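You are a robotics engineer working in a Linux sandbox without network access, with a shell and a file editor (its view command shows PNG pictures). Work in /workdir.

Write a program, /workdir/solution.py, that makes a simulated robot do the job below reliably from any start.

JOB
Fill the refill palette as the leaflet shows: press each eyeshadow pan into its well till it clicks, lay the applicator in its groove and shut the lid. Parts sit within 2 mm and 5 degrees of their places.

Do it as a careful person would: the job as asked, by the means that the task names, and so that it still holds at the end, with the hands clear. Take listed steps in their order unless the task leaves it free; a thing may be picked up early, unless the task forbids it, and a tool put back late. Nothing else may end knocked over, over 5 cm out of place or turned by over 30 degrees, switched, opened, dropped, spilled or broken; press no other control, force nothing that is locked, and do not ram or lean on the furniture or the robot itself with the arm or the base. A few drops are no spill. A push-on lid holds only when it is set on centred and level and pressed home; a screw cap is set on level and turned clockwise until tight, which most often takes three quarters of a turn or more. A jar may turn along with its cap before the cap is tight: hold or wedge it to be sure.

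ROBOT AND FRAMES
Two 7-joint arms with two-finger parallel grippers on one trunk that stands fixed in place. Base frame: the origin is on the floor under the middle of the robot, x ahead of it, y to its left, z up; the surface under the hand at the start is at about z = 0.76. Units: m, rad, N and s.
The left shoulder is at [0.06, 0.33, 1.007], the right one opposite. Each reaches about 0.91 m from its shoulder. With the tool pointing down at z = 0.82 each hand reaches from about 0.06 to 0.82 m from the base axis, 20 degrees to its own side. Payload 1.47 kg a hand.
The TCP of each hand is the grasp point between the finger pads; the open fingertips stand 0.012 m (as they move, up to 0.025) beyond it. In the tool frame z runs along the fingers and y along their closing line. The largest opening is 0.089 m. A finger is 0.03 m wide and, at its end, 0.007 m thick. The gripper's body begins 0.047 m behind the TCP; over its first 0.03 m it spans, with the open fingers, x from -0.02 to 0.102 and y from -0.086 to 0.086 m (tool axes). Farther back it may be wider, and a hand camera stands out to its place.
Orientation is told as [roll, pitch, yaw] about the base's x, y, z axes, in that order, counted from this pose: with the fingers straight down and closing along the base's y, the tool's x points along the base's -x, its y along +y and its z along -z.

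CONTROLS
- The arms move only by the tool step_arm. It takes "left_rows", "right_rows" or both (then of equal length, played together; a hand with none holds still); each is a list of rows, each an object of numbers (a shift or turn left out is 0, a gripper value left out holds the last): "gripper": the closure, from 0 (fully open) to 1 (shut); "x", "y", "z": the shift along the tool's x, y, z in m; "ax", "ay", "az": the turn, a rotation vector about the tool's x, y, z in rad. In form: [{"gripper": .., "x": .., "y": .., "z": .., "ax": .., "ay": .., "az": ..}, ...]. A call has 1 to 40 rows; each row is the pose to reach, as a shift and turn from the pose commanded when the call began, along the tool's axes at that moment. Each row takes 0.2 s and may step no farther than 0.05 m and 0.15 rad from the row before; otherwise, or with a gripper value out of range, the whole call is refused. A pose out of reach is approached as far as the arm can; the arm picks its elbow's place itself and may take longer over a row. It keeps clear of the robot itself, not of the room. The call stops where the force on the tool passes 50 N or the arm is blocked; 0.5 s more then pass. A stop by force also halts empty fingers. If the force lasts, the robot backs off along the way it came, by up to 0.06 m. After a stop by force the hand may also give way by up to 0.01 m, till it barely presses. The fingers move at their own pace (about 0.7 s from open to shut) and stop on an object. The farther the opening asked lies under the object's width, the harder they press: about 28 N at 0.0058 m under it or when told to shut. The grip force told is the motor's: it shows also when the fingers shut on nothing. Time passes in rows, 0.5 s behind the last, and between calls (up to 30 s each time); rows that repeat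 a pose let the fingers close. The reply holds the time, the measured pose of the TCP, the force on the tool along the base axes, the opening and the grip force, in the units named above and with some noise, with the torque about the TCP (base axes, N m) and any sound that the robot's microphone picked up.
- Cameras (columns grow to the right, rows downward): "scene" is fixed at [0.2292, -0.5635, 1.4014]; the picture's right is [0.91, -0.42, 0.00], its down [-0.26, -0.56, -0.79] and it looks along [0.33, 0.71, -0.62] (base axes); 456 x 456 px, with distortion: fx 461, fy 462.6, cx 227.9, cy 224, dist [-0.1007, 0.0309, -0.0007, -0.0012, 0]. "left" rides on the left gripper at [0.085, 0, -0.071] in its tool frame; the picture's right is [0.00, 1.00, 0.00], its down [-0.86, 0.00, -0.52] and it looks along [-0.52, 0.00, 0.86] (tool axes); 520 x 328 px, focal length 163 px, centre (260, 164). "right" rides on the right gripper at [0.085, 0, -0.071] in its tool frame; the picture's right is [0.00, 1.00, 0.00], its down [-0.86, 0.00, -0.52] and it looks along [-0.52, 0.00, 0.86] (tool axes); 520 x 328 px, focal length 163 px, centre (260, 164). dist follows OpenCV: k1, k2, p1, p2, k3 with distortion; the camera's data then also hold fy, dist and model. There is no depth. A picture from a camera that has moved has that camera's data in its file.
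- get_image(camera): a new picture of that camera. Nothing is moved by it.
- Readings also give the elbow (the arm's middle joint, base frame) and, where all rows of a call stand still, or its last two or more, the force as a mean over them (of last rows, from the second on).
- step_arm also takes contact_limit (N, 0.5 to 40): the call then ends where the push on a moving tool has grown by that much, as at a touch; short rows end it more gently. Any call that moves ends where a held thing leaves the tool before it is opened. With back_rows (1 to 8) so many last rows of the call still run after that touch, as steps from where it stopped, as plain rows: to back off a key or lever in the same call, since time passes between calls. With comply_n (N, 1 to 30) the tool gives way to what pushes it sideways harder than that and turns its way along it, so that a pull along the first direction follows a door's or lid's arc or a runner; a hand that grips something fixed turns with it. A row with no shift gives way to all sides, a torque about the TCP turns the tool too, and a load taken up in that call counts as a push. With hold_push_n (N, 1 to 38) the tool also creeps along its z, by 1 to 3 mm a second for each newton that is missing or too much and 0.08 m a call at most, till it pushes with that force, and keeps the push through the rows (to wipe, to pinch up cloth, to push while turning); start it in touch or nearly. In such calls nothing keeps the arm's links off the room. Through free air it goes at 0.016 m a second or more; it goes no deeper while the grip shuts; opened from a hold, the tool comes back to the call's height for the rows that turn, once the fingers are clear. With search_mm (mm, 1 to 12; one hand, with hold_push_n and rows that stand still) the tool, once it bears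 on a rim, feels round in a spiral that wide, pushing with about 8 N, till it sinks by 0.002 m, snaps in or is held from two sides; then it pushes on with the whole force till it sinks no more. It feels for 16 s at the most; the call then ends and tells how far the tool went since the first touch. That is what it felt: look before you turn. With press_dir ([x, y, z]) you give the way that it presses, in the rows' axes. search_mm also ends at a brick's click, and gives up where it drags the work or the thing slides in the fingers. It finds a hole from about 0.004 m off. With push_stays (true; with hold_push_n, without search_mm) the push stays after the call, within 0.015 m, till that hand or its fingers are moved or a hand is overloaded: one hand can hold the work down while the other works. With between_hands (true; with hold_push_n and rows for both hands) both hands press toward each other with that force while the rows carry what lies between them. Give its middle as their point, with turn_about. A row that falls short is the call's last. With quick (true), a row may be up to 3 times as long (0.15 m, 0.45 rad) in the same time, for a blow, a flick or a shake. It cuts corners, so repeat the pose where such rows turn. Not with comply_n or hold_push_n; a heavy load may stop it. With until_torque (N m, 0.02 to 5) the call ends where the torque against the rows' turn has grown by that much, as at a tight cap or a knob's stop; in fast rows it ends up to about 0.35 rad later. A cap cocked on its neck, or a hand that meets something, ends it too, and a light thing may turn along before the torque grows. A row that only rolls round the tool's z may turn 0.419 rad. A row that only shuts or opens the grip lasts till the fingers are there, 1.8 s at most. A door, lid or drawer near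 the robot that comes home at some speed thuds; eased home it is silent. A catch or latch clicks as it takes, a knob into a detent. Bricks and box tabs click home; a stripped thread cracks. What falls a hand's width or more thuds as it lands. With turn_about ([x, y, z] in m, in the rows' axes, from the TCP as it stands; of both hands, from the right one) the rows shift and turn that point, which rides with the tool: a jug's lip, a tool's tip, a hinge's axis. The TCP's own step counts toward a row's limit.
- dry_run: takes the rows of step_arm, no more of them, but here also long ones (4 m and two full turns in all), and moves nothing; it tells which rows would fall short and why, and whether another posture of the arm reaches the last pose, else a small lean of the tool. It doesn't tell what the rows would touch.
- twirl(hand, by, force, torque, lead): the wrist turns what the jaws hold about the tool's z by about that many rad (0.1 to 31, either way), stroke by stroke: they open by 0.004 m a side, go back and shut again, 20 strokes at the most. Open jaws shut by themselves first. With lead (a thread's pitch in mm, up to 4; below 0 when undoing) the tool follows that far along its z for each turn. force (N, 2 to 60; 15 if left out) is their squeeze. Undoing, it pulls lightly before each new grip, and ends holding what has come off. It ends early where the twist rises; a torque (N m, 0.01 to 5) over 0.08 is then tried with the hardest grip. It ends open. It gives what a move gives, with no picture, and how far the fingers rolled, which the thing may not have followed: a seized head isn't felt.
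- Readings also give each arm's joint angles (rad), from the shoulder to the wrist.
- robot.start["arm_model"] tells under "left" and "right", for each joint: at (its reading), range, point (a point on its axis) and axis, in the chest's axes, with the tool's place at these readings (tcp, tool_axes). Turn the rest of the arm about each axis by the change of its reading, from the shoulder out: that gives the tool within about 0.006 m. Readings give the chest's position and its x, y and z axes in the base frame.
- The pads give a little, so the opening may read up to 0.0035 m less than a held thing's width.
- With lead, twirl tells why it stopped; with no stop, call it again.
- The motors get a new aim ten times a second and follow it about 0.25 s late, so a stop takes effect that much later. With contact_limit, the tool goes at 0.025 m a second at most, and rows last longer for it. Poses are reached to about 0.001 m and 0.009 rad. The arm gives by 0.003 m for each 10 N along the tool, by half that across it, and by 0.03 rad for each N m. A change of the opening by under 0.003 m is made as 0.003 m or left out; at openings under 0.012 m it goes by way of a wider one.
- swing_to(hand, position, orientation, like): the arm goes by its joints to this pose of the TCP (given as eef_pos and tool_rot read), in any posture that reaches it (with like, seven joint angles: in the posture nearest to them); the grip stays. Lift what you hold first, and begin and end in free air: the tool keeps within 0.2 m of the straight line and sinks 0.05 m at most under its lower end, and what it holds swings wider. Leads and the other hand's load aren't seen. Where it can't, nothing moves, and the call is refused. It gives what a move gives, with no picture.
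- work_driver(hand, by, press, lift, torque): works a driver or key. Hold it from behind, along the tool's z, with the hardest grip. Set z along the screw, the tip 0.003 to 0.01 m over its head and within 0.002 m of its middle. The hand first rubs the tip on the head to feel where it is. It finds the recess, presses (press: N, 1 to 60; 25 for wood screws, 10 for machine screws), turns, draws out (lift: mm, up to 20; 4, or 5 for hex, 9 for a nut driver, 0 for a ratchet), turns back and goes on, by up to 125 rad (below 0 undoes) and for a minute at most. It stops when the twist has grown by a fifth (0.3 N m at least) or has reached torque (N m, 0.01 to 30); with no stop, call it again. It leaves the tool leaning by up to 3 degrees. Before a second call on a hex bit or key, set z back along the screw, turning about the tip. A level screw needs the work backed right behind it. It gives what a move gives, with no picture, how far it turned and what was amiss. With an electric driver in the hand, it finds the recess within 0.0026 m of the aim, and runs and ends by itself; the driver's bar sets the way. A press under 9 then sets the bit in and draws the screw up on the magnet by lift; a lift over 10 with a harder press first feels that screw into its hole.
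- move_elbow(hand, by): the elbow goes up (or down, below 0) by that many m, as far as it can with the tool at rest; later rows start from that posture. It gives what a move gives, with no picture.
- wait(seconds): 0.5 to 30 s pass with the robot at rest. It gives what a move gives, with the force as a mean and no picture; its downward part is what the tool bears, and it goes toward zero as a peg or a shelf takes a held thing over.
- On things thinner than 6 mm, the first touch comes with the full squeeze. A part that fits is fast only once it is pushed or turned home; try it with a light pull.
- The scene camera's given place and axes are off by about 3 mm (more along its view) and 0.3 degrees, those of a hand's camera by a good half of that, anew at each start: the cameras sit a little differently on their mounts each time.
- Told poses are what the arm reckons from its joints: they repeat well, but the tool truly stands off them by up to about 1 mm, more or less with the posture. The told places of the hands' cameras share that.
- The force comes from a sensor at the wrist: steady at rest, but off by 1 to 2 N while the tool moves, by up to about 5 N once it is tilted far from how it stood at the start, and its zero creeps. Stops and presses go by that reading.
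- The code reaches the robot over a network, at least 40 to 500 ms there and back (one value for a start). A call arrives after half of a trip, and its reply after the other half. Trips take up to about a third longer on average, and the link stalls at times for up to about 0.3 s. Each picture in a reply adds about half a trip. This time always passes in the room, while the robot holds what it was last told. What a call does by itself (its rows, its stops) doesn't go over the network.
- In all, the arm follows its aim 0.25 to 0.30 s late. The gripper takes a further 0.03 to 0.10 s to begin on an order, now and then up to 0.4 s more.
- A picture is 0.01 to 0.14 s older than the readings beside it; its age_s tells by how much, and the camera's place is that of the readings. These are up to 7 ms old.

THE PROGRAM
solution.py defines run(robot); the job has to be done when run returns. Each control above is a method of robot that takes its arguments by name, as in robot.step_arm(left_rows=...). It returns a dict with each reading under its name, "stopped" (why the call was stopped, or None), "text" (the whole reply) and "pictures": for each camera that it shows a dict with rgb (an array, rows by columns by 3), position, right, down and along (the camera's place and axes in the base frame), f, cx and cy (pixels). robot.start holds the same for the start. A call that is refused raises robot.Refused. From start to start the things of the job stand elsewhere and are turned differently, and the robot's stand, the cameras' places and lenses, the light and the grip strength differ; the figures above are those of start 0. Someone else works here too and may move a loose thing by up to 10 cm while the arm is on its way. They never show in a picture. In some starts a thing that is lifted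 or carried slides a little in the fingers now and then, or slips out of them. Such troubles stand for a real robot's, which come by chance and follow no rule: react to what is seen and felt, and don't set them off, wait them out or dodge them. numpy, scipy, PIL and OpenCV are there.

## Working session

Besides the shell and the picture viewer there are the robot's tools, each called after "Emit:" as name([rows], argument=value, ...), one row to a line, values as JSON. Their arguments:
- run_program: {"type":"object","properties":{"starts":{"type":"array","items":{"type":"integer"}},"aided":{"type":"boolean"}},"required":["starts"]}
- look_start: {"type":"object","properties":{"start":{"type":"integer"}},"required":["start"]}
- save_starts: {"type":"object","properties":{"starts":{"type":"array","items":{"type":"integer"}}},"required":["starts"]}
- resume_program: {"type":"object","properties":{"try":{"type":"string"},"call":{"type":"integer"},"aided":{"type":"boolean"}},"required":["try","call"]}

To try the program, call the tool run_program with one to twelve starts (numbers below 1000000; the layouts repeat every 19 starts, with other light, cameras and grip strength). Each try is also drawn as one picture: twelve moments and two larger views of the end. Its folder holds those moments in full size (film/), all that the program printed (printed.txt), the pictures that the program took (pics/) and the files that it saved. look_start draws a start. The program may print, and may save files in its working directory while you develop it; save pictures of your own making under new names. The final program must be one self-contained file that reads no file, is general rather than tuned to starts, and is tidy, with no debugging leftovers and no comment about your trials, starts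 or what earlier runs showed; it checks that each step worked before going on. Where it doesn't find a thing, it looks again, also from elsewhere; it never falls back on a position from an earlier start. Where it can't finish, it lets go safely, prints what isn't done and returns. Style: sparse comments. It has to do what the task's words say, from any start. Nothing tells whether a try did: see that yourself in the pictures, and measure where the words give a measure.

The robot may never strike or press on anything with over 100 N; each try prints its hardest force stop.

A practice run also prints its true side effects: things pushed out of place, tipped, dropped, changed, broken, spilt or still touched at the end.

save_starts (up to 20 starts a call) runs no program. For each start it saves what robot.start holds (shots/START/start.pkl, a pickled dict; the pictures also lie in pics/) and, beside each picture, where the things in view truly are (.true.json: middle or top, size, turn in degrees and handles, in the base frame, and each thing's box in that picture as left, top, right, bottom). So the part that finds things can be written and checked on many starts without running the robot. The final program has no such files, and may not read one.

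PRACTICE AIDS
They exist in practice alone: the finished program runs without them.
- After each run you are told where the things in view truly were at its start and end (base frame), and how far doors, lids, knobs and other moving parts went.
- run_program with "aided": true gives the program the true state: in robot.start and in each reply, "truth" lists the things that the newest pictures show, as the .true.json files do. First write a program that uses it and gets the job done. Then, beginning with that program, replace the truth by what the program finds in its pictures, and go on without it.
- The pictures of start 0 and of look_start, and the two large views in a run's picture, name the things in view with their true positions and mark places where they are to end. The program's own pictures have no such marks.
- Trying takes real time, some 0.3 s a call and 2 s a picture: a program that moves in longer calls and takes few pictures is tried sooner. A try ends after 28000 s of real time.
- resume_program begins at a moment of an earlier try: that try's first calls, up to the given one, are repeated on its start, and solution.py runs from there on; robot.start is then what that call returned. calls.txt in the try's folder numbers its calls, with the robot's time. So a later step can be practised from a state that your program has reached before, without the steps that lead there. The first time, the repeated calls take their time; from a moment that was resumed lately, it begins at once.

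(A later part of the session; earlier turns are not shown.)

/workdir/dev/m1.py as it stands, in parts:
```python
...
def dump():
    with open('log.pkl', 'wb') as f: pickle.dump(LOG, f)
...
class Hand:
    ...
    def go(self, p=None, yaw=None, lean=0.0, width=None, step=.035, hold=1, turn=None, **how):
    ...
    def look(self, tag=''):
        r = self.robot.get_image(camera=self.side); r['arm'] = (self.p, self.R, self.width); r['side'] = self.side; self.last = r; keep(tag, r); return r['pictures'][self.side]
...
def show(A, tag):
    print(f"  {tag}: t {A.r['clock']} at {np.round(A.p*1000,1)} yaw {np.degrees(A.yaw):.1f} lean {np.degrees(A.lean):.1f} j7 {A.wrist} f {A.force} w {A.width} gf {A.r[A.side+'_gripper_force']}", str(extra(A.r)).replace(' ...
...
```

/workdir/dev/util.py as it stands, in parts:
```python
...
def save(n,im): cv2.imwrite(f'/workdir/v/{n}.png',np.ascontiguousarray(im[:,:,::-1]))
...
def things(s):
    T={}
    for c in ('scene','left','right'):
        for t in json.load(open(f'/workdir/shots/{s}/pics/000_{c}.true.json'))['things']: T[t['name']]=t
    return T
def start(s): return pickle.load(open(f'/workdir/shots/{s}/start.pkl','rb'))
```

```bash
cd /workdir; cat dev/e5.py; cat dev/util.py; cat tab.py; python tab.py
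```

```text
def run(robot):
    try: work(robot)
    finally: dump()
def work(robot):
    np.set_printoptions(precision=5, suppress=True)
    T = truth(robot.start); A = Hand(robot, 'left')
    t = T['refill palette']; pal = np.array([*t['centre'][:2], np.radians(t['yaw'])])
    at = lambda x, y: pal[:2] + r2(pal[2]) @ [x, y]
    A.fly([*pal[:2], .94], pal[2] + np.pi / 2, width=.028); show(A, 'fly'); A.go([*at(0, .03), .81])
    v = View(A.look('cal')); pal, m, k = fit_palette(v, pal); fix = v.fix; dy = finger_mid(v, A.p, A.R, A.width, .025)[0]; print(pal, fix, m, k, dy)
    A.go([*at(0, .0), .94])
    for d in (.70, .71, .715, .72, .725):
        p = A.shoulder + [d * np.cos(.2), -d * np.sin(.2), 0]; p[2] = .80; v = (p - A.p) @ A.R
        print(d, A.stretch(p, A.yaw), robot.dry_run(left_rows=[dict(x=v[0], y=v[1], z=v[2])])['text'][:200])
    for n, off in (('yellow', (0, 0)), ('red', (.0012, .0005)), ('teal', (0, .002)), ('brown', (.002, -.002))):
        print(n, off)
        t = T[n + ' eyeshadow pan']; q = np.array([*t['centre'][:2], np.radians(t['yaw'])])
        A.fly([q[0], q[1], .94], q[2] + np.pi / 2, width=.05); t = tr(A).get(n + ' eyeshadow pan', t); q = np.array([*t['centre'][:2], np.radians(t['yaw'])])
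        A.go([q[0], q[1], .815], q[2] + np.pi / 2); show(A, 'hover'); v = View(A.look(n + ' above'), fix)
        q, gr, e = fit_pan(v, q); print('  pan', q, gr, e)
        A.go([q[0], q[1], .7965], q[2] + np.pi / 2, width=.038, step=.006)
        A.still(1, 0); show(A, 'grip'); A.look(n + ' gripped'); held = A.R.T @ (np.r_[q[:2], .777] - A.p); held[1] = dy
        A.go([*A.p[:2], .94]); i = NAMES.index(n); w = at(*WELLS[i])
        A.fly([*w, .94], pal[2] + np.pi / 2); t = tr(A)['refill palette']; pal = np.array([*t['centre'][:2], np.radians(t['yaw'])]); w = at(*WELLS[i])
        A.go([*w, .81], pal[2] + np.pi / 2); v = View(A.look(n + ' over well'), fix)
        pal, m, k = fit_palette(v, pal, skip=(i,)); print('  pal', pal, v.fix, m, k)
        R = attitude(pal[2] + np.pi / 2); w = at(*(WELLS[i] + off)) - (R @ held)[:2]
        for z in (.808, .8065, .8055):
            A.go([*w, z], pal[2] + np.pi / 2); print('  offset', r2(-pal[2]) @ ((A.p + A.R @ held)[:2] - pal[:2]) - WELLS[i])
        A.look(n + ' ready')
        if n in ('yellow', 'red'):
            A.still(5, hold_push_n=5); show(A, 'push5'); A.still(8, hold_push_n=24, comply_n=3); show(A, 'push24')
        else:
            A.still(9, hold_push_n=24, search_mm=4); show(A, 'search')
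        A.look(n + ' pushed'); A.still(5, hold_push_n=2); show(A, 'ease')
        A.still(3, .031); show(A, 'open')
        A.go(A.p + [0, 0, .02], step=.01); show(A, 'up'); tr(A, n + ' eyeshadow pan', 'refill palette')
        A.go([*A.p[:2], .94])
    print('applicator')
    t = tr(A)['eyeshadow applicator']; q = np.array([*t['centre'][:2], np.radians(t['yaw'])])
    A.fly([q[0], q[1], .94], q[2] + np.pi, width=.024); A.look('app high'); A.go([q[0], q[1], .83]); A.look('app above')
    A.go([q[0], q[1], .7985], step=.006); show(A, 'down'); A.still(1, 0); show(A, 'grip'); A.look('app gripped')
    A.go([*A.p[:2], .94]); A.look('app lifted')
    w = at(0, -.042); A.fly([*w, .94], pal[2] + np.pi); A.go([*w, .82]); A.go([*w, .806]); A.look('app over')
    A.go([*w, .79], step=.002, contact_limit=2); show(A, 'app down'); tr(A, 'eyeshadow applicator', 'refill palette')
    A.still(4, A.width + .004); show(A, 'open'); A.go(A.p + [0, 0, .03], step=.01); tr(A, 'eyeshadow applicator', 'refill palette')
    print('lid')
    A.go([*at(0, -.02), .84], pal[2] + np.pi / 2, width=0); A.look('filled')
    A.go([*at(0, 0), .93]); A.go([*at(0, .12), .93]); A.look('lid top'); A.go([*at(0, .12), .885]); show(A, 'behind')
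    for a in (110, 100, 90, 80, 70, 55, 40, 25, 15, 8):
        c, s = np.cos(np.radians(a)), np.sin(np.radians(a)); r, th = .095, .012
        A.go([*at(0, .056 - r * c + th * s + .015), .771 + r * s + th * c + .025], step=.008); show(A, f'arc {a}'); tr(A, 'refill palette lid')
    A.go([*at(0, -.038), A.p[2]])
    for F in (2, 5, 8, 12, 16, 22):
        A.still(4, hold_push_n=F); show(A, 'push')
        if 'heard' in A.r['text']: break
    A.go(A.p + [0, 0, .05]); show(A, 'up'); tr(A, 'refill palette lid', 'refill palette', 'eyeshadow applicator'); A.go(A.p + [0, 0, .1]); A.look('end')
import pickle,cv2,numpy as np
def proj(pic,P):
    d=np.asarray(P)-pic['position']
    z=d@pic['along']
    return np.stack([pic['cx']+pic['f']*(d@pic['right'])/z,pic['cy']+pic['f']*(d@pic['down'])/z],-1)
def rect(pic,c,yaw,z,half,res,off=0.5):
    xs=np.arange(-half[0],half[0],res)+res/2; ys=np.arange(half[1],-half[1],-res)-res/2
    X,Y=np.meshgrid(xs,ys); ca,sa=np.cos(yaw),np.sin(yaw)
    P=np.stack([c[0]+ca*X-sa*Y,c[1]+sa*X+ca*Y,X*0+z],-1)
    uv=(proj(pic,P)-off).astype(np.float32)
    return cv2.remap(pic['rgb'],uv[...,0],uv[...,1],cv2.INTER_CUBIC)
def grid(im,half,res,step=0.01):
    im=im.copy()
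    for x in np.arange(-np.floor(half[0]/step)*step,half[0],step):
        u=int(round((x+half[0])/res)); cv2.line(im,(u,0),(u,8),(255,255,0),1); cv2.putText(im,f'{x*1000:.0f}',(u-10,20),0,0.35,(255,255,0))
    for y in np.arange(-np.floor(half[1]/step)*step,half[1],step):
        u=int(round((half[1]-y)/res)); cv2.line(im,(0,u),(8,u),(255,255,0),1); cv2.putText(im,f'{y*1000:.0f}',(10,u+4),0,0.35,(255,255,0))
    return im
def save(n,im): cv2.imwrite(f'/workdir/v/{n}.png',np.ascontiguousarray(im[:,:,::-1]))
import json
def things(s):
    T={}
    for c in ('scene','left','right'):
        for t in json.load(open(f'/workdir/shots/{s}/pics/000_{c}.true.json'))['things']: T[t['name']]=t
    return T
def start(s): return pickle.load(open(f'/workdir/shots/{s}/start.pkl','rb'))
import json,pickle,numpy as np
for s in range(19):
    T={}
    for c in ('scene','left','right'):
        for t in json.load(open(f'shots/{s}/pics/000_{c}.true.json'))['things']: T[t['name']]=t
    d=pickle.load(open(f'shots/{s}/start.pkl','rb'))
    p=T['refill palette'];l=T.get('refill palette lid',dict(now=0,handles=0,pivot=0))
    print(s,'pal',p['centre'],p['yaw'],'lid',l['now'],l['handles'],l['pivot'],[(t['centre'],t['yaw']) for k,t in T.items() if 'tray' in k])
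    print('    hands',d['left_eef_pos'],d['right_eef_pos'],np.round(np.abs(d['left_tool_rot']+d['right_tool_rot']).max(),2),[k for k in T if 'pan' not in k and 'refill' not in k and 'appl' not in k])
    print('    ',' '.join(f"{k.split()[0][:3]}:{t['centre'][0]:.3f},{t['centre'][1]:.3f},{t['yaw']:.0f}" for k,t in sorted(T.items()) if 'eyesh' in k))
0 pal [0.513, 0.096, 0.765] 158.0 lid 105.0 [[0.48, 0.013, 0.881]] [0.492, 0.044, 0.771] [([0.584, 0.313, 0.765], -72.0), ([0.567, -0.145, 0.765], -92.0)]
    hands [0.4141, 0.2079, 1.0446] [0.3599, -0.1529, 1.1001] 0.0 ['stopwatch lanyard']
     blu:0.562,-0.115,-103 bro:0.647,0.276,-68 cre:0.615,-0.147,-89 eye:0.535,0.297,-72 gre:0.617,-0.092,-96 ora:0.560,-0.175,-96 pin:0.613,-0.202,-82 pur:0.588,0.283,-82 red:0.613,0.381,-82 tea:0.630,0.328,-75 yel:0.569,0.340,-61
1 pal [0.558, 0.039, 0.765] 103.0 lid 105.0 [[0.471, 0.019, 0.881]] [0.503, 0.026, 0.771] [([0.635, 0.266, 0.765], -86.0), ([0.6, -0.189, 0.765], -90.0)]
    hands [0.4464, 0.226, 1.0332] [0.3564, -0.162, 1.1065] 0.0 ['little powder bowl']
     blu:0.594,-0.159,-100 bro:0.688,0.215,-82 cre:0.648,-0.189,-86 eye:0.584,0.262,-86 gre:0.648,-0.134,-93 ora:0.594,-0.219,-93 pin:0.648,-0.244,-79 pur:0.632,0.236,-96 red:0.679,0.325,-96 tea:0.683,0.270,-89 yel:0.627,0.296,-75
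2 pal [0.519, 0.044, 0.765] 37.0 lid 105.0 [[0.466, 0.115, 0.881]] [0.486, 0.089, 0.771] [([0.554, -0.186, 0.765], -85.0)]
    hands [0.3668, 0.1376, 1.0766] [0.4122, -0.2122, 1.0934] 0.01 ['stopwatch lanyard', 'knotted lanyard hank']
     blu:0.546,-0.156,-96 bro:0.615,0.205,-92 cre:0.602,-0.181,-82 eye:0.521,0.269,-95 gre:0.597,-0.127,-89 ora:0.551,-0.216,-89 pin:0.607,-0.236,-75 pur:0.564,0.234,-106 red:0.625,0.314,-106 tea:0.620,0.259,-99 yel:0.569,0.294,-85
3 pal [0.63, -0.064, 0.765] -89.0 lid 105.0 [[0.719, -0.064, 0.881]] [0.686, -0.064, 0.771] [([0.611, -0.277, 0.765], -91.0)]
    hands [0.3923, 0.5536, 1.0774] [0.4042, -0.2259, 1.0702] 0.0 ['little powder bowl', 'knotted lanyard hank']
     blu:0.606,-0.247,-102 bro:0.666,0.116,-95 cre:0.659,-0.278,-88 eye:0.575,0.185,-98 gre:0.660,-0.223,-95 ora:0.605,-0.307,-95 pin:0.658,-0.333,-81 pur:0.616,0.149,-109 red:0.682,0.225,-109 tea:0.674,0.171,-102 yel:0.625,0.208,-88
4 pal [0.699, 0.065, 0.765] -20.0 lid 105.0 [[0.73, 0.149, 0.881]] [0.719, 0.117, 0.771] [([0.706, 0.278, 0.765], -88.0), ([0.708, -0.2, 0.765], -89.0)]
    hands [0.4774, 0.2395, 1.0011] [0.4186, -0.1974, 1.0793] 0.0 ['little powder bowl']
     blu:0.701,-0.170,-99 bro:0.755,0.225,-85 cre:0.756,-0.199,-85 eye:0.654,0.277,-88 gre:0.755,-0.144,-92 ora:0.703,-0.230,-92 pin:0.757,-0.254,-78 pur:0.701,0.248,-99 red:0.752,0.335,-99 tea:0.754,0.280,-92 yel:0.699,0.308,-78
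5 pal [0.646, -0.014, 0.765] -79.0 lid 0 0 0 [([0.655, -0.239, 0.765], -89.0)]
    hands [0.4621, 0.6534, 1.0091] [0.4058, -0.2225, 1.0506] 0.0 ['little powder bowl', 'stopwatch lanyard']
     blu:0.648,-0.209,-99 bro:0.737,0.198,-91 cre:0.703,-0.238,-85 eye:0.641,0.261,-95 gre:0.702,-0.183,-92 ora:0.649,-0.269,-92 pin:0.704,-0.293,-78 pur:0.685,0.227,-105 red:0.746,0.307,-105 tea:0.741,0.252,-98 yel:0.690,0.287,-84
6 pal [0.644, 0.011, 0.765] 176.0 lid 105.0 [[0.637, -0.078, 0.881]] [0.64, -0.045, 0.771] [([0.648, -0.23, 0.765], -96.0)]
    hands [0.4595, 0.6565, 1.0183] [0.415, -0.2042, 1.0807] 0.0 ['little powder bowl', 'stopwatch lanyard']
     blu:0.646,-0.200,-106 bro:0.733,0.158,-96 cre:0.696,-0.235,-92 eye:0.644,0.229,-99 gre:0.702,-0.180,-99 ora:0.639,-0.260,-99 pin:0.691,-0.290,-85 pur:0.684,0.192,-110 red:0.751,0.267,-110 tea:0.742,0.212,-103 yel:0.694,0.251,-89
7 pal [0.627, -0.078, 0.765] 28.0 lid 105.0 [[0.586, 0.001, 0.881]] [0.601, -0.028, 0.771] [([0.672, -0.297, 0.765], -89.0)]
    hands [0.3952, 0.5493, 1.0914] [0.4212, -0.2761, 1.0271] 0.0 ['stopwatch lanyard', 'whistle']
     blu:0.665,-0.268,-99 bro:0.748,0.147,-64 cre:0.720,-0.296,-85 eye:0.634,0.159,-67 gre:0.719,-0.241,-92 ora:0.667,-0.328,-92 pin:0.722,-0.351,-78 pur:0.688,0.149,-78 red:0.706,0.248,-78 tea:0.727,0.197,-71 yel:0.665,0.204,-57
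8 pal [0.589, -0.085, 0.765] -166.0 lid 105.0 [[0.61, -0.172, 0.881]] [0.602, -0.139, 0.771] [([0.62, -0.294, 0.765], -88.0), ([0.612, 0.117, 0.765], -77.0)]
    hands [0.3887, 0.0449, 1.0842] [0.3963, -0.2391, 1.0548] 0.0 ['stopwatch lanyard']
     blu:0.613,-0.265,-99 bro:0.671,0.073,-74 cre:0.668,-0.293,-85 eye:0.561,0.105,-77 gre:0.666,-0.238,-92 ora:0.615,-0.325,-92 pin:0.670,-0.348,-78 pur:0.612,0.086,-88 red:0.647,0.181,-88 tea:0.659,0.127,-81 yel:0.599,0.145,-67
9 pal [0.609, 0.023, 0.765] 0.0 lid 105.0 [[0.61, 0.112, 0.881]] [0.61, 0.079, 0.771] [([0.669, 0.26, 0.765], -105.0), ([0.643, -0.189, 0.765], -99.0)]
    hands [0.465, 0.2344, 1.0405] [0.4236, -0.1861, 1.0389] 0.0 ['stopwatch lanyard']
     blu:0.642,-0.159,-109 bro:0.701,0.194,-102 cre:0.690,-0.197,-95 eye:0.619,0.274,-105 gre:0.699,-0.142,-102 ora:0.632,-0.218,-102 pin:0.682,-0.251,-88 pur:0.656,0.233,-116 red:0.730,0.300,-116 tea:0.716,0.247,-109 yel:0.671,0.291,-95
10 pal [0.6, -0.078, 0.765] -6.0 lid 105.0 [[0.61, 0.011, 0.881]] [0.606, -0.022, 0.771] [([0.64, -0.26, 0.765], -93.0)]
    hands [0.4896, 0.6164, 1.0103] [0.3836, -0.2577, 1.0942] 0.0 ['little powder bowl', 'makeup sponge']
     blu:0.635,-0.229,-103 bro:0.747,0.101,-82 cre:0.688,-0.262,-89 eye:0.643,0.147,-85 gre:0.691,-0.207,-96 ora:0.633,-0.289,-96 pin:0.685,-0.317,-82 pur:0.691,0.121,-96 red:0.738,0.210,-96 tea:0.742,0.155,-89 yel:0.686,0.181,-75
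11 pal [0.602, -0.021, 0.765] -88.0 lid 105.0 [[0.691, -0.018, 0.881]] [0.658, -0.019, 0.771] [([0.599, -0.234, 0.765], -85.0), ([0.62, 0.223, 0.765], -70.0)]
    hands [0.4285, 0.1749, 1.0638] [0.4258, -0.182, 1.0594] 0.0 ['stopwatch lanyard']
     blu:0.591,-0.204,-96 bro:0.684,0.187,-67 cre:0.647,-0.230,-82 eye:0.571,0.205,-70 gre:0.643,-0.175,-89 ora:0.596,-0.264,-89 pin:0.652,-0.284,-75 pur:0.624,0.192,-81 red:0.646,0.291,-81 tea:0.665,0.239,-74 yel:0.604,0.249,-60
12 pal [0.638, -0.014, 0.765] -102.0 lid 0 0 0 []
    hands [0.3742, 0.578, 1.0775] [0.3298, -0.6261, 1.036] 0.0 ['stopwatch lanyard', 'little powder bowl']
     blu:0.664,-0.201,-101 bro:0.718,0.168,-76 cre:0.717,-0.232,-87 eye:0.610,0.204,-80 gre:0.718,-0.177,-94 ora:0.663,-0.261,-94 pin:0.717,-0.287,-80 pur:0.660,0.183,-90 red:0.698,0.276,-90 tea:0.708,0.222,-83 yel:0.650,0.242,-69
13 pal [0.517, -0.01, 0.765] -102.0 lid 0 0 0 [([0.561, -0.245, 0.765], -94.0)]
    hands [0.4488, 0.1128, 1.0481] [0.5875, -0.2754, 1.0025] 0.0 ['knotted lanyard hank', 'leaflet', 'stopwatch lanyard']
     blu:0.558,-0.215,-105 bro:0.633,0.180,-79 cre:0.609,-0.249,-91 eye:0.527,0.222,-83 gre:0.613,-0.194,-98 ora:0.553,-0.275,-98 pin:0.605,-0.304,-84 pur:0.577,0.198,-93 red:0.620,0.289,-93 tea:0.626,0.235,-86 yel:0.569,0.258,-72
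14 pal [0.638, -0.062, 0.765] -81.0 lid 0 0 0 [([0.623, -0.296, 0.765], -94.0)]
    hands [0.4908, 0.6147, 0.9975] [0.3986, -0.2346, 1.0931] 0.0 ['little powder bowl', 'makeup sponge', 'sponge dish']
     blu:0.619,-0.266,-105 bro:0.693,0.131,-81 cre:0.671,-0.300,-91 eye:0.588,0.175,-84 gre:0.675,-0.245,-98 ora:0.615,-0.326,-98 pin:0.667,-0.355,-84 pur:0.637,0.150,-95 red:0.682,0.240,-95 tea:0.688,0.186,-88 yel:0.631,0.210,-74
15 pal [0.55, -0.056, 0.765] 45.0 lid 105.0 [[0.487, 0.007, 0.881]] [0.51, -0.016, 0.771] [([0.596, 0.2, 0.765], -97.0), ([0.55, -0.286, 0.765], -86.0)]
    hands [0.4472, 0.119, 1.0308] [0.4107, -0.27, 1.0532] 0.0 ['stopwatch lanyard']
     blu:0.541,-0.257,-96 bro:0.637,0.140,-93 cre:0.597,-0.283,-82 eye:0.544,0.206,-97 gre:0.593,-0.228,-89 ora:0.546,-0.317,-89 pin:0.602,-0.338,-75 pur:0.586,0.171,-107 red:0.650,0.249,-107 tea:0.643,0.194,-100 yel:0.593,0.231,-86
16 pal [0.566, -0.022, 0.765] -172.0 lid 105.0 [[0.578, -0.11, 0.881]] [0.574, -0.077, 0.771] [([0.606, -0.234, 0.765], -89.0)]
    hands [0.3774, 0.5743, 1.0812] [0.4138, -0.2073, 1.0606] 0.0 ['stopwatch lanyard', 'knotted lanyard hank']
     blu:0.599,-0.204,-99 bro:0.692,0.203,-59 cre:0.654,-0.232,-85 eye:0.578,0.205,-62 gre:0.652,-0.177,-92 ora:0.600,-0.264,-92 pin:0.655,-0.287,-78 pur:0.633,0.200,-73 red:0.641,0.301,-73 tea:0.667,0.252,-66 yel:0.605,0.253,-52
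17 pal [0.55, 0.063, 0.765] -158.0 lid 105.0 [[0.583, -0.02, 0.881]] [0.571, 0.011, 0.771] [([0.558, -0.139, 0.765], -93.0), ([0.576, 0.276, 0.765], -76.0)]
    hands [0.4307, 0.1698, 1.0176] [0.4376, -0.1497, 1.0367] 0.0 ['stopwatch lanyard']
     blu:0.553,-0.109,-103 bro:0.636,0.235,-72 cre:0.606,-0.141,-89 eye:0.525,0.264,-76 gre:0.608,-0.086,-96 ora:0.550,-0.169,-96 pin:0.603,-0.196,-82 pur:0.577,0.246,-86 red:0.609,0.341,-86 tea:0.622,0.288,-79 yel:0.563,0.304,-65
18 pal [0.513, 0.053, 0.765] -161.0 lid 105.0 [[0.542, -0.032, 0.881]] [0.531, 0.0, 0.771] [([0.582, 0.263, 0.765], -93.0), ([0.549, -0.178, 0.765], -96.0)]
    hands [0.4253, 0.1826, 1.0192] [0.3594, -0.1557, 1.1053] 0.0 ['stopwatch lanyard']
     blu:0.546,-0.147,-106 bro:0.627,0.205,-90 cre:0.597,-0.182,-92 eye:0.531,0.266,-93 gre:0.603,-0.128,-99 ora:0.541,-0.207,-99 pin:0.592,-0.237,-85 pur:0.575,0.233,-104 red:0.633,0.315,-104 tea:0.630,0.260,-97 yel:0.578,0.293,-83
```

View /workdir/start0/pics/000_scene.png

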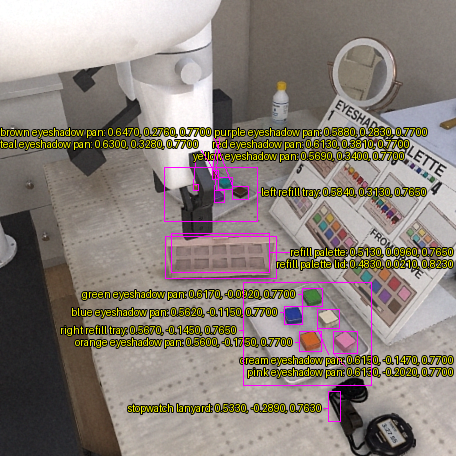

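```bash
cd /workdir; cat > t.py <<'E'
import sys; sys.path.insert(0,'dev')
from util import *
ims=[]
for s in (0,3,4,6,7,8):
    d=start(s); P=d['pictures']
    sc=cv2.resize(P['scene']['rgb'],(328,328),interpolation=cv2.INTER_AREA)
    ims.append(np.hstack([sc,P['left']['rgb'],P['right']['rgb']]))
save('a',np.vstack(ims[:3])); save('b',np.vstack(ims[3:]))
T=things(0)
for k,t in T.items(): print(t)
E
python t.py
```

```text
{'name': 'refill palette', 'centre': [0.513, 0.096, 0.765], 'size': [0.196, 0.112, 0.011], 'yaw': 158.0, 'tilt': 0, 'foot_top_z': [0.76, 0.771], 'box': [313, 123, 388, 192]}
{'name': 'eyeshadow applicator', 'centre': [0.535, 0.297, 0.775], 'size': [0.11, 0.009, 0.009], 'yaw': -72.0, 'tilt': 0, 'foot_top_z': [0.771, 0.78], 'box': [394, 164, 437, 176]}
{'name': 'cream eyeshadow pan', 'centre': [0.615, -0.147, 0.77], 'size': [0.028, 0.028, 0.013], 'yaw': -89.0, 'tilt': 0, 'foot_top_z': [0.764, 0.777], 'box': [257, 185, 266, 195]}
{'name': 'yellow eyeshadow pan', 'centre': [0.569, 0.34, 0.77], 'size': [0.028, 0.028, 0.013], 'yaw': -61.0, 'tilt': 0, 'foot_top_z': [0.764, 0.777], 'box': [416, 173, 429, 184]}
{'name': 'orange eyeshadow pan', 'centre': [0.56, -0.175, 0.77], 'size': [0.028, 0.028, 0.013], 'yaw': -96.0, 'tilt': 0, 'foot_top_z': [0.764, 0.777], 'box': [248, 171, 258, 181]}
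{'name': 'red eyeshadow pan', 'centre': [0.613, 0.381, 0.77], 'size': [0.028, 0.028, 0.013], 'yaw': -82.0, 'tilt': 0, 'foot_top_z': [0.764, 0.777], 'box': [421, 185, 436, 194]}
{'name': 'pink eyeshadow pan', 'centre': [0.613, -0.202, 0.77], 'size': [0.028, 0.028, 0.013], 'yaw': -82.0, 'tilt': 0, 'foot_top_z': [0.764, 0.777], 'box': [240, 185, 250, 194]}
{'name': 'green eyeshadow pan', 'centre': [0.617, -0.092, 0.77], 'size': [0.028, 0.028, 0.013], 'yaw': -96.0, 'tilt': 0, 'foot_top_z': [0.764, 0.777], 'box': [274, 186, 284, 195]}
{'name': 'teal eyeshadow pan', 'centre': [0.63, 0.328, 0.77], 'size': [0.028, 0.028, 0.013], 'yaw': -75.0, 'tilt': 0, 'foot_top_z': [0.764, 0.777], 'box': [402, 189, 416, 199]}
{'name': 'blue eyeshadow pan', 'centre': [0.562, -0.115, 0.77], 'size': [0.028, 0.028, 0.013], 'yaw': -103.0, 'tilt': 0, 'foot_top_z': [0.764, 0.777], 'box': [267, 171, 278, 182]}
{'name': 'purple eyeshadow pan', 'centre': [0.588, 0.283, 0.77], 'size': [0.028, 0.028, 0.013], 'yaw': -82.0, 'tilt': 0, 'foot_top_z': [0.764, 0.777], 'box': [394, 178, 408, 188]}
{'name': 'brown eyeshadow pan', 'centre': [0.647, 0.276, 0.77], 'size': [0.028, 0.028, 0.013], 'yaw': -68.0, 'tilt': 0, 'foot_top_z': [0.764, 0.777], 'box': [385, 192, 397, 203]}
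{'name': 'refill palette lid', 'centre': [0.483, 0.021, 0.823], 'handles': [[0.48, 0.013, 0.881]], 'moves': 'turns', 'axis': [0.93, -0.37, 0.0], 'pivot': [0.492, 0.044, 0.771], 'now': 105.0, 'shut_open': [0.0, 105.0], 'box': [308, 122, 368, 205]}
{'name': 'left refill tray', 'centre': [0.584, 0.313, 0.765], 'size': [0.18, 0.16, 0.011], 'yaw': -72.0, 'tilt': 0, 'foot_top_z': [0.76, 0.771], 'box': [377, 152, 450, 206]}
{'name': 'right refill tray', 'centre': [0.567, -0.145, 0.765], 'size': [0.18, 0.16, 0.011], 'yaw': -92.0, 'tilt': 0, 'foot_top_z': [0.76, 0.771], 'box': [232, 152, 295, 198]}
{'name': 'stopwatch lanyard', 'centre': [0.533, -0.289, 0.763], 'corners': [[0.545, -0.269, 0.763], [0.54, -0.268, 0.763], [0.527, -0.316, 0.763], [0.527, -0.316, 0.763]], 'top_z': 0.763}
```

View /workdir/v/a.png

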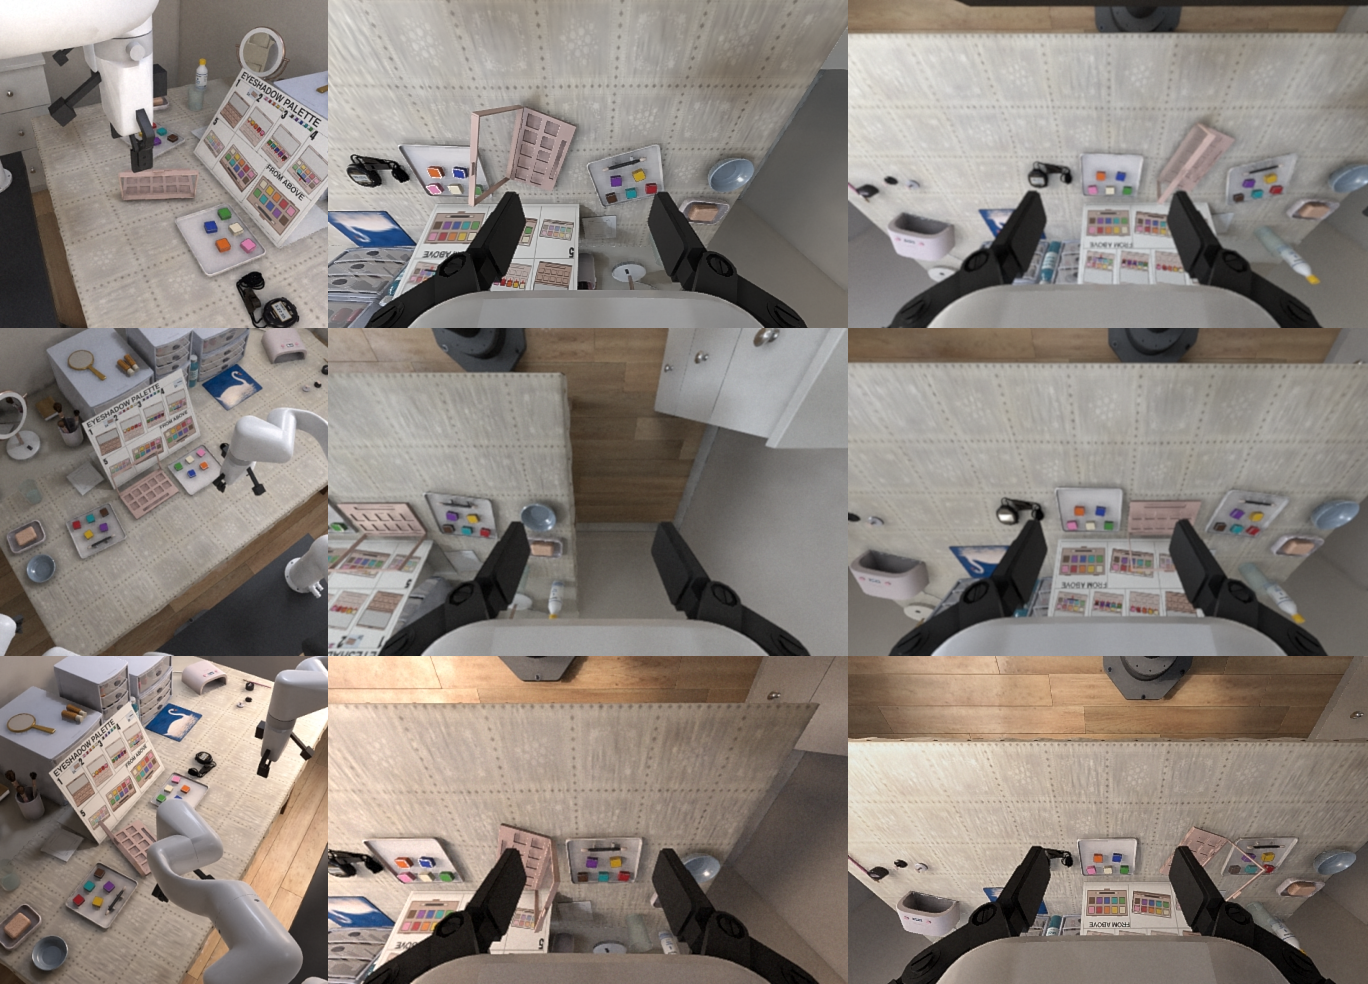

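View /workdir/v/b.png

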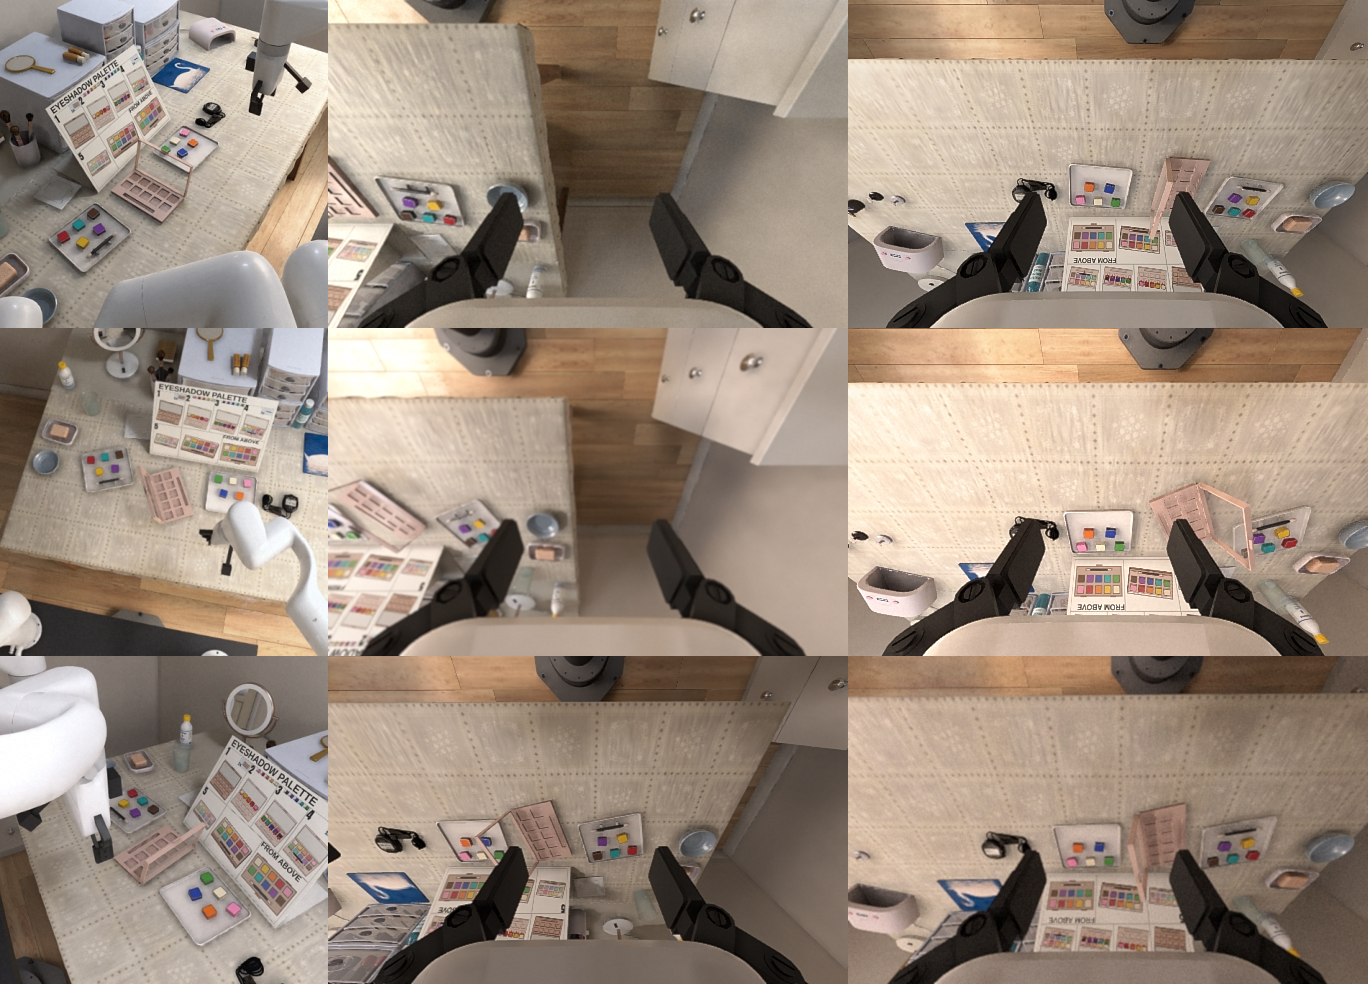

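```bash
cd /workdir; cat > t.py <<'E'
import sys; sys.path.insert(0,'dev')
from util import *
from scipy.spatial.transform import Rotation
DOWN=np.diag([-1.,1,-1])
d=start(0)
for s in ('left','right'):
    print(s,{k:v for k,v in d['arm_model'][s].items()})
ims=[]
for s,side in ((0,'right'),(8,'right'),(6,'right'),(4,'right'),(7,'right'),(1,'right')):
    d=start(s); pic=d['pictures']['scene']
    p=np.array(d[side+'_eef_pos']); R=Rotation.from_euler('xyz',d[side+'_tool_rot']).as_matrix()@DOWN
    K=np.array([[pic['f'],0,pic['cx']],[0,pic.get('fy',pic['f']),pic['cy']],[0,0,1]]); Rc=np.c_[pic['right'],pic['down'],pic['along']]
    def pr(P): 
        q=(p+np.array(P)@R.T-pic['position'])@Rc
        return cv2.projectPoints(q,np.zeros(3),np.zeros(3),K,np.array(pic['dist']))[0][:,0]
    im=cv2.resize(pic['rgb'],None,fx=3,fy=3,interpolation=cv2.INTER_CUBIC)
    for (x0,x1,y,z0,z1),col in (((-.02,.102,.086,-.077,-.047),(255,0,0)),((-.04,.04,.05,-.16,-.077),(0,255,0))):
        C=np.array([[x,yy,z] for x in (x0,x1) for yy in (-y,y) for z in (z0,z1)]); U=(pr(C)*3).astype(int)
        for i in range(8):
            for b in (1,2,4):
                if not i&b: cv2.line(im,tuple(U[i]),tuple(U[i|b]),col,1)
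    c=(pr([[0.02,0,-.07]])[0]*3).astype(int); im=cv2.copyMakeBorder(im,300,300,300,300,0)
    ims.append(im[c[1]+50:c[1]+550,c[0]+50:c[0]+550])
save('a',np.vstack([np.hstack(ims[:3]),np.hstack(ims[3:])]))
E
python t.py
```

```text
left {'at': [1.20899, -0.49515, -0.70337, 2.16159, -0.31922, 1.37968, -2.51135], 'range': [[-3.05433, 3.05433], [-2.02458, 2.05949], [-3.05433, 3.05433], [-0.05236, 3.15905], [-3.05433, 3.05433], [-1.65806, 3.10669], [-3.05433, 3.05433]], 'point': [[0.06, 0.33, 0.0], [0.06, 0.33, 0.0], [0.0107, 0.4602, 0.2578], [0.0549, 0.4393, 0.2768], [0.3522, 0.2525, 0.2844], [0.3522, 0.2525, 0.2844], [0.4137, 0.2077, 0.1874]], 'axis': [[0.0, 0.0, -1.0], [0.9353, 0.3539, 0.0], [0.1682, -0.4445, -0.8799], [0.5119, 0.8022, -0.3074], [-0.7933, 0.5787, 0.1891], [0.5895, 0.8078, 0.0009], [-0.0013, -0.0002, 1.0]], 'slides': [False, False, False, False, False, False, False], 'tcp': [0.4139, 0.2077, 0.0376], 'tool_axes': [[-1.0, 0.0002, -0.0013], [0.0002, 1.0, 0.0002], [0.0013, 0.0002, -1.0]]}
right {'at': [0.9999, -0.4667, -0.35046, 2.07258, -0.15516, 1.51285, -2.44835], 'range': [[-3.05433, 3.05433], [-2.02458, 2.05949], [-3.05433, 3.05433], [-0.05236, 3.15905], [-3.05433, 3.05433], [-1.65806, 3.10669], [-3.05433, 3.05433]], 'point': [[0.06, -0.33, 0.0], [0.06, -0.33, 0.0], [-0.0112, -0.4409, 0.2617], [0.0277, -0.4136, 0.2839], [0.3018, -0.2013, 0.3401], [0.3018, -0.2013, 0.3401], [0.3601, -0.1528, 0.243]], 'axis': [[0.0, 0.0, 1.0], [-0.8414, 0.5404, 0.0], [-0.2431, -0.3786, 0.8931], [-0.6247, 0.7655, 0.1544], [0.7676, 0.6383, -0.0591], [-0.6394, 0.7689, 0.0002], [-0.001, -0.0005, -1.0]], 'slides': [False, False, False, False, False, False, False], 'tcp': [0.3599, -0.1529, 0.0932], 'tool_axes': [[-1.0, -0.0005, 0.001], [-0.0005, 1.0, -0.0005], [-0.001, -0.0005, -1.0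]]}
```

View /workdir/v/a.png

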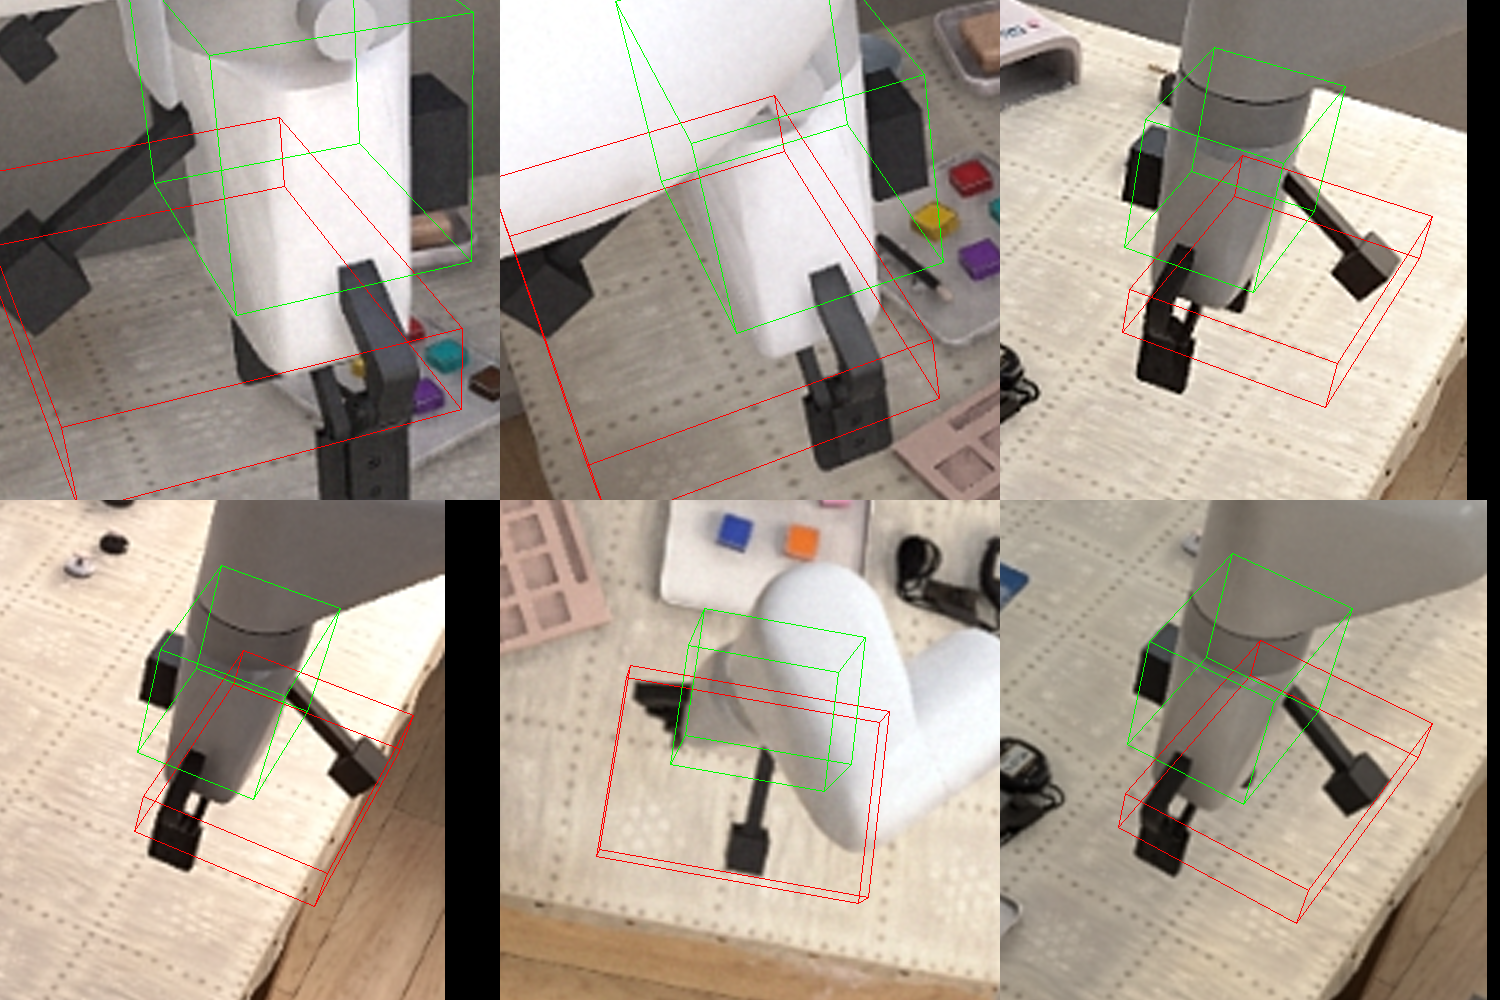

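```bash
cd /workdir; df -h . | tail -1; cat > dev/e6.py <<'E'
def run(robot):
    H = [Hand(robot, s) for s in ('left', 'right')]
    for A in H: A.go([.55, .17 * A.sign, .97], 0, .2, width=0); show(A, 'survey')
    for A in H: A.look('survey')
    for A in H: A.go([.47, .13 * A.sign, .97], 0, .4); A.look('survey2')
    dump()
E
cat dev/m1.py dev/e6.py > solution.py
```

```text
/dev/vda        252G  1.6G   80G   2% /
```

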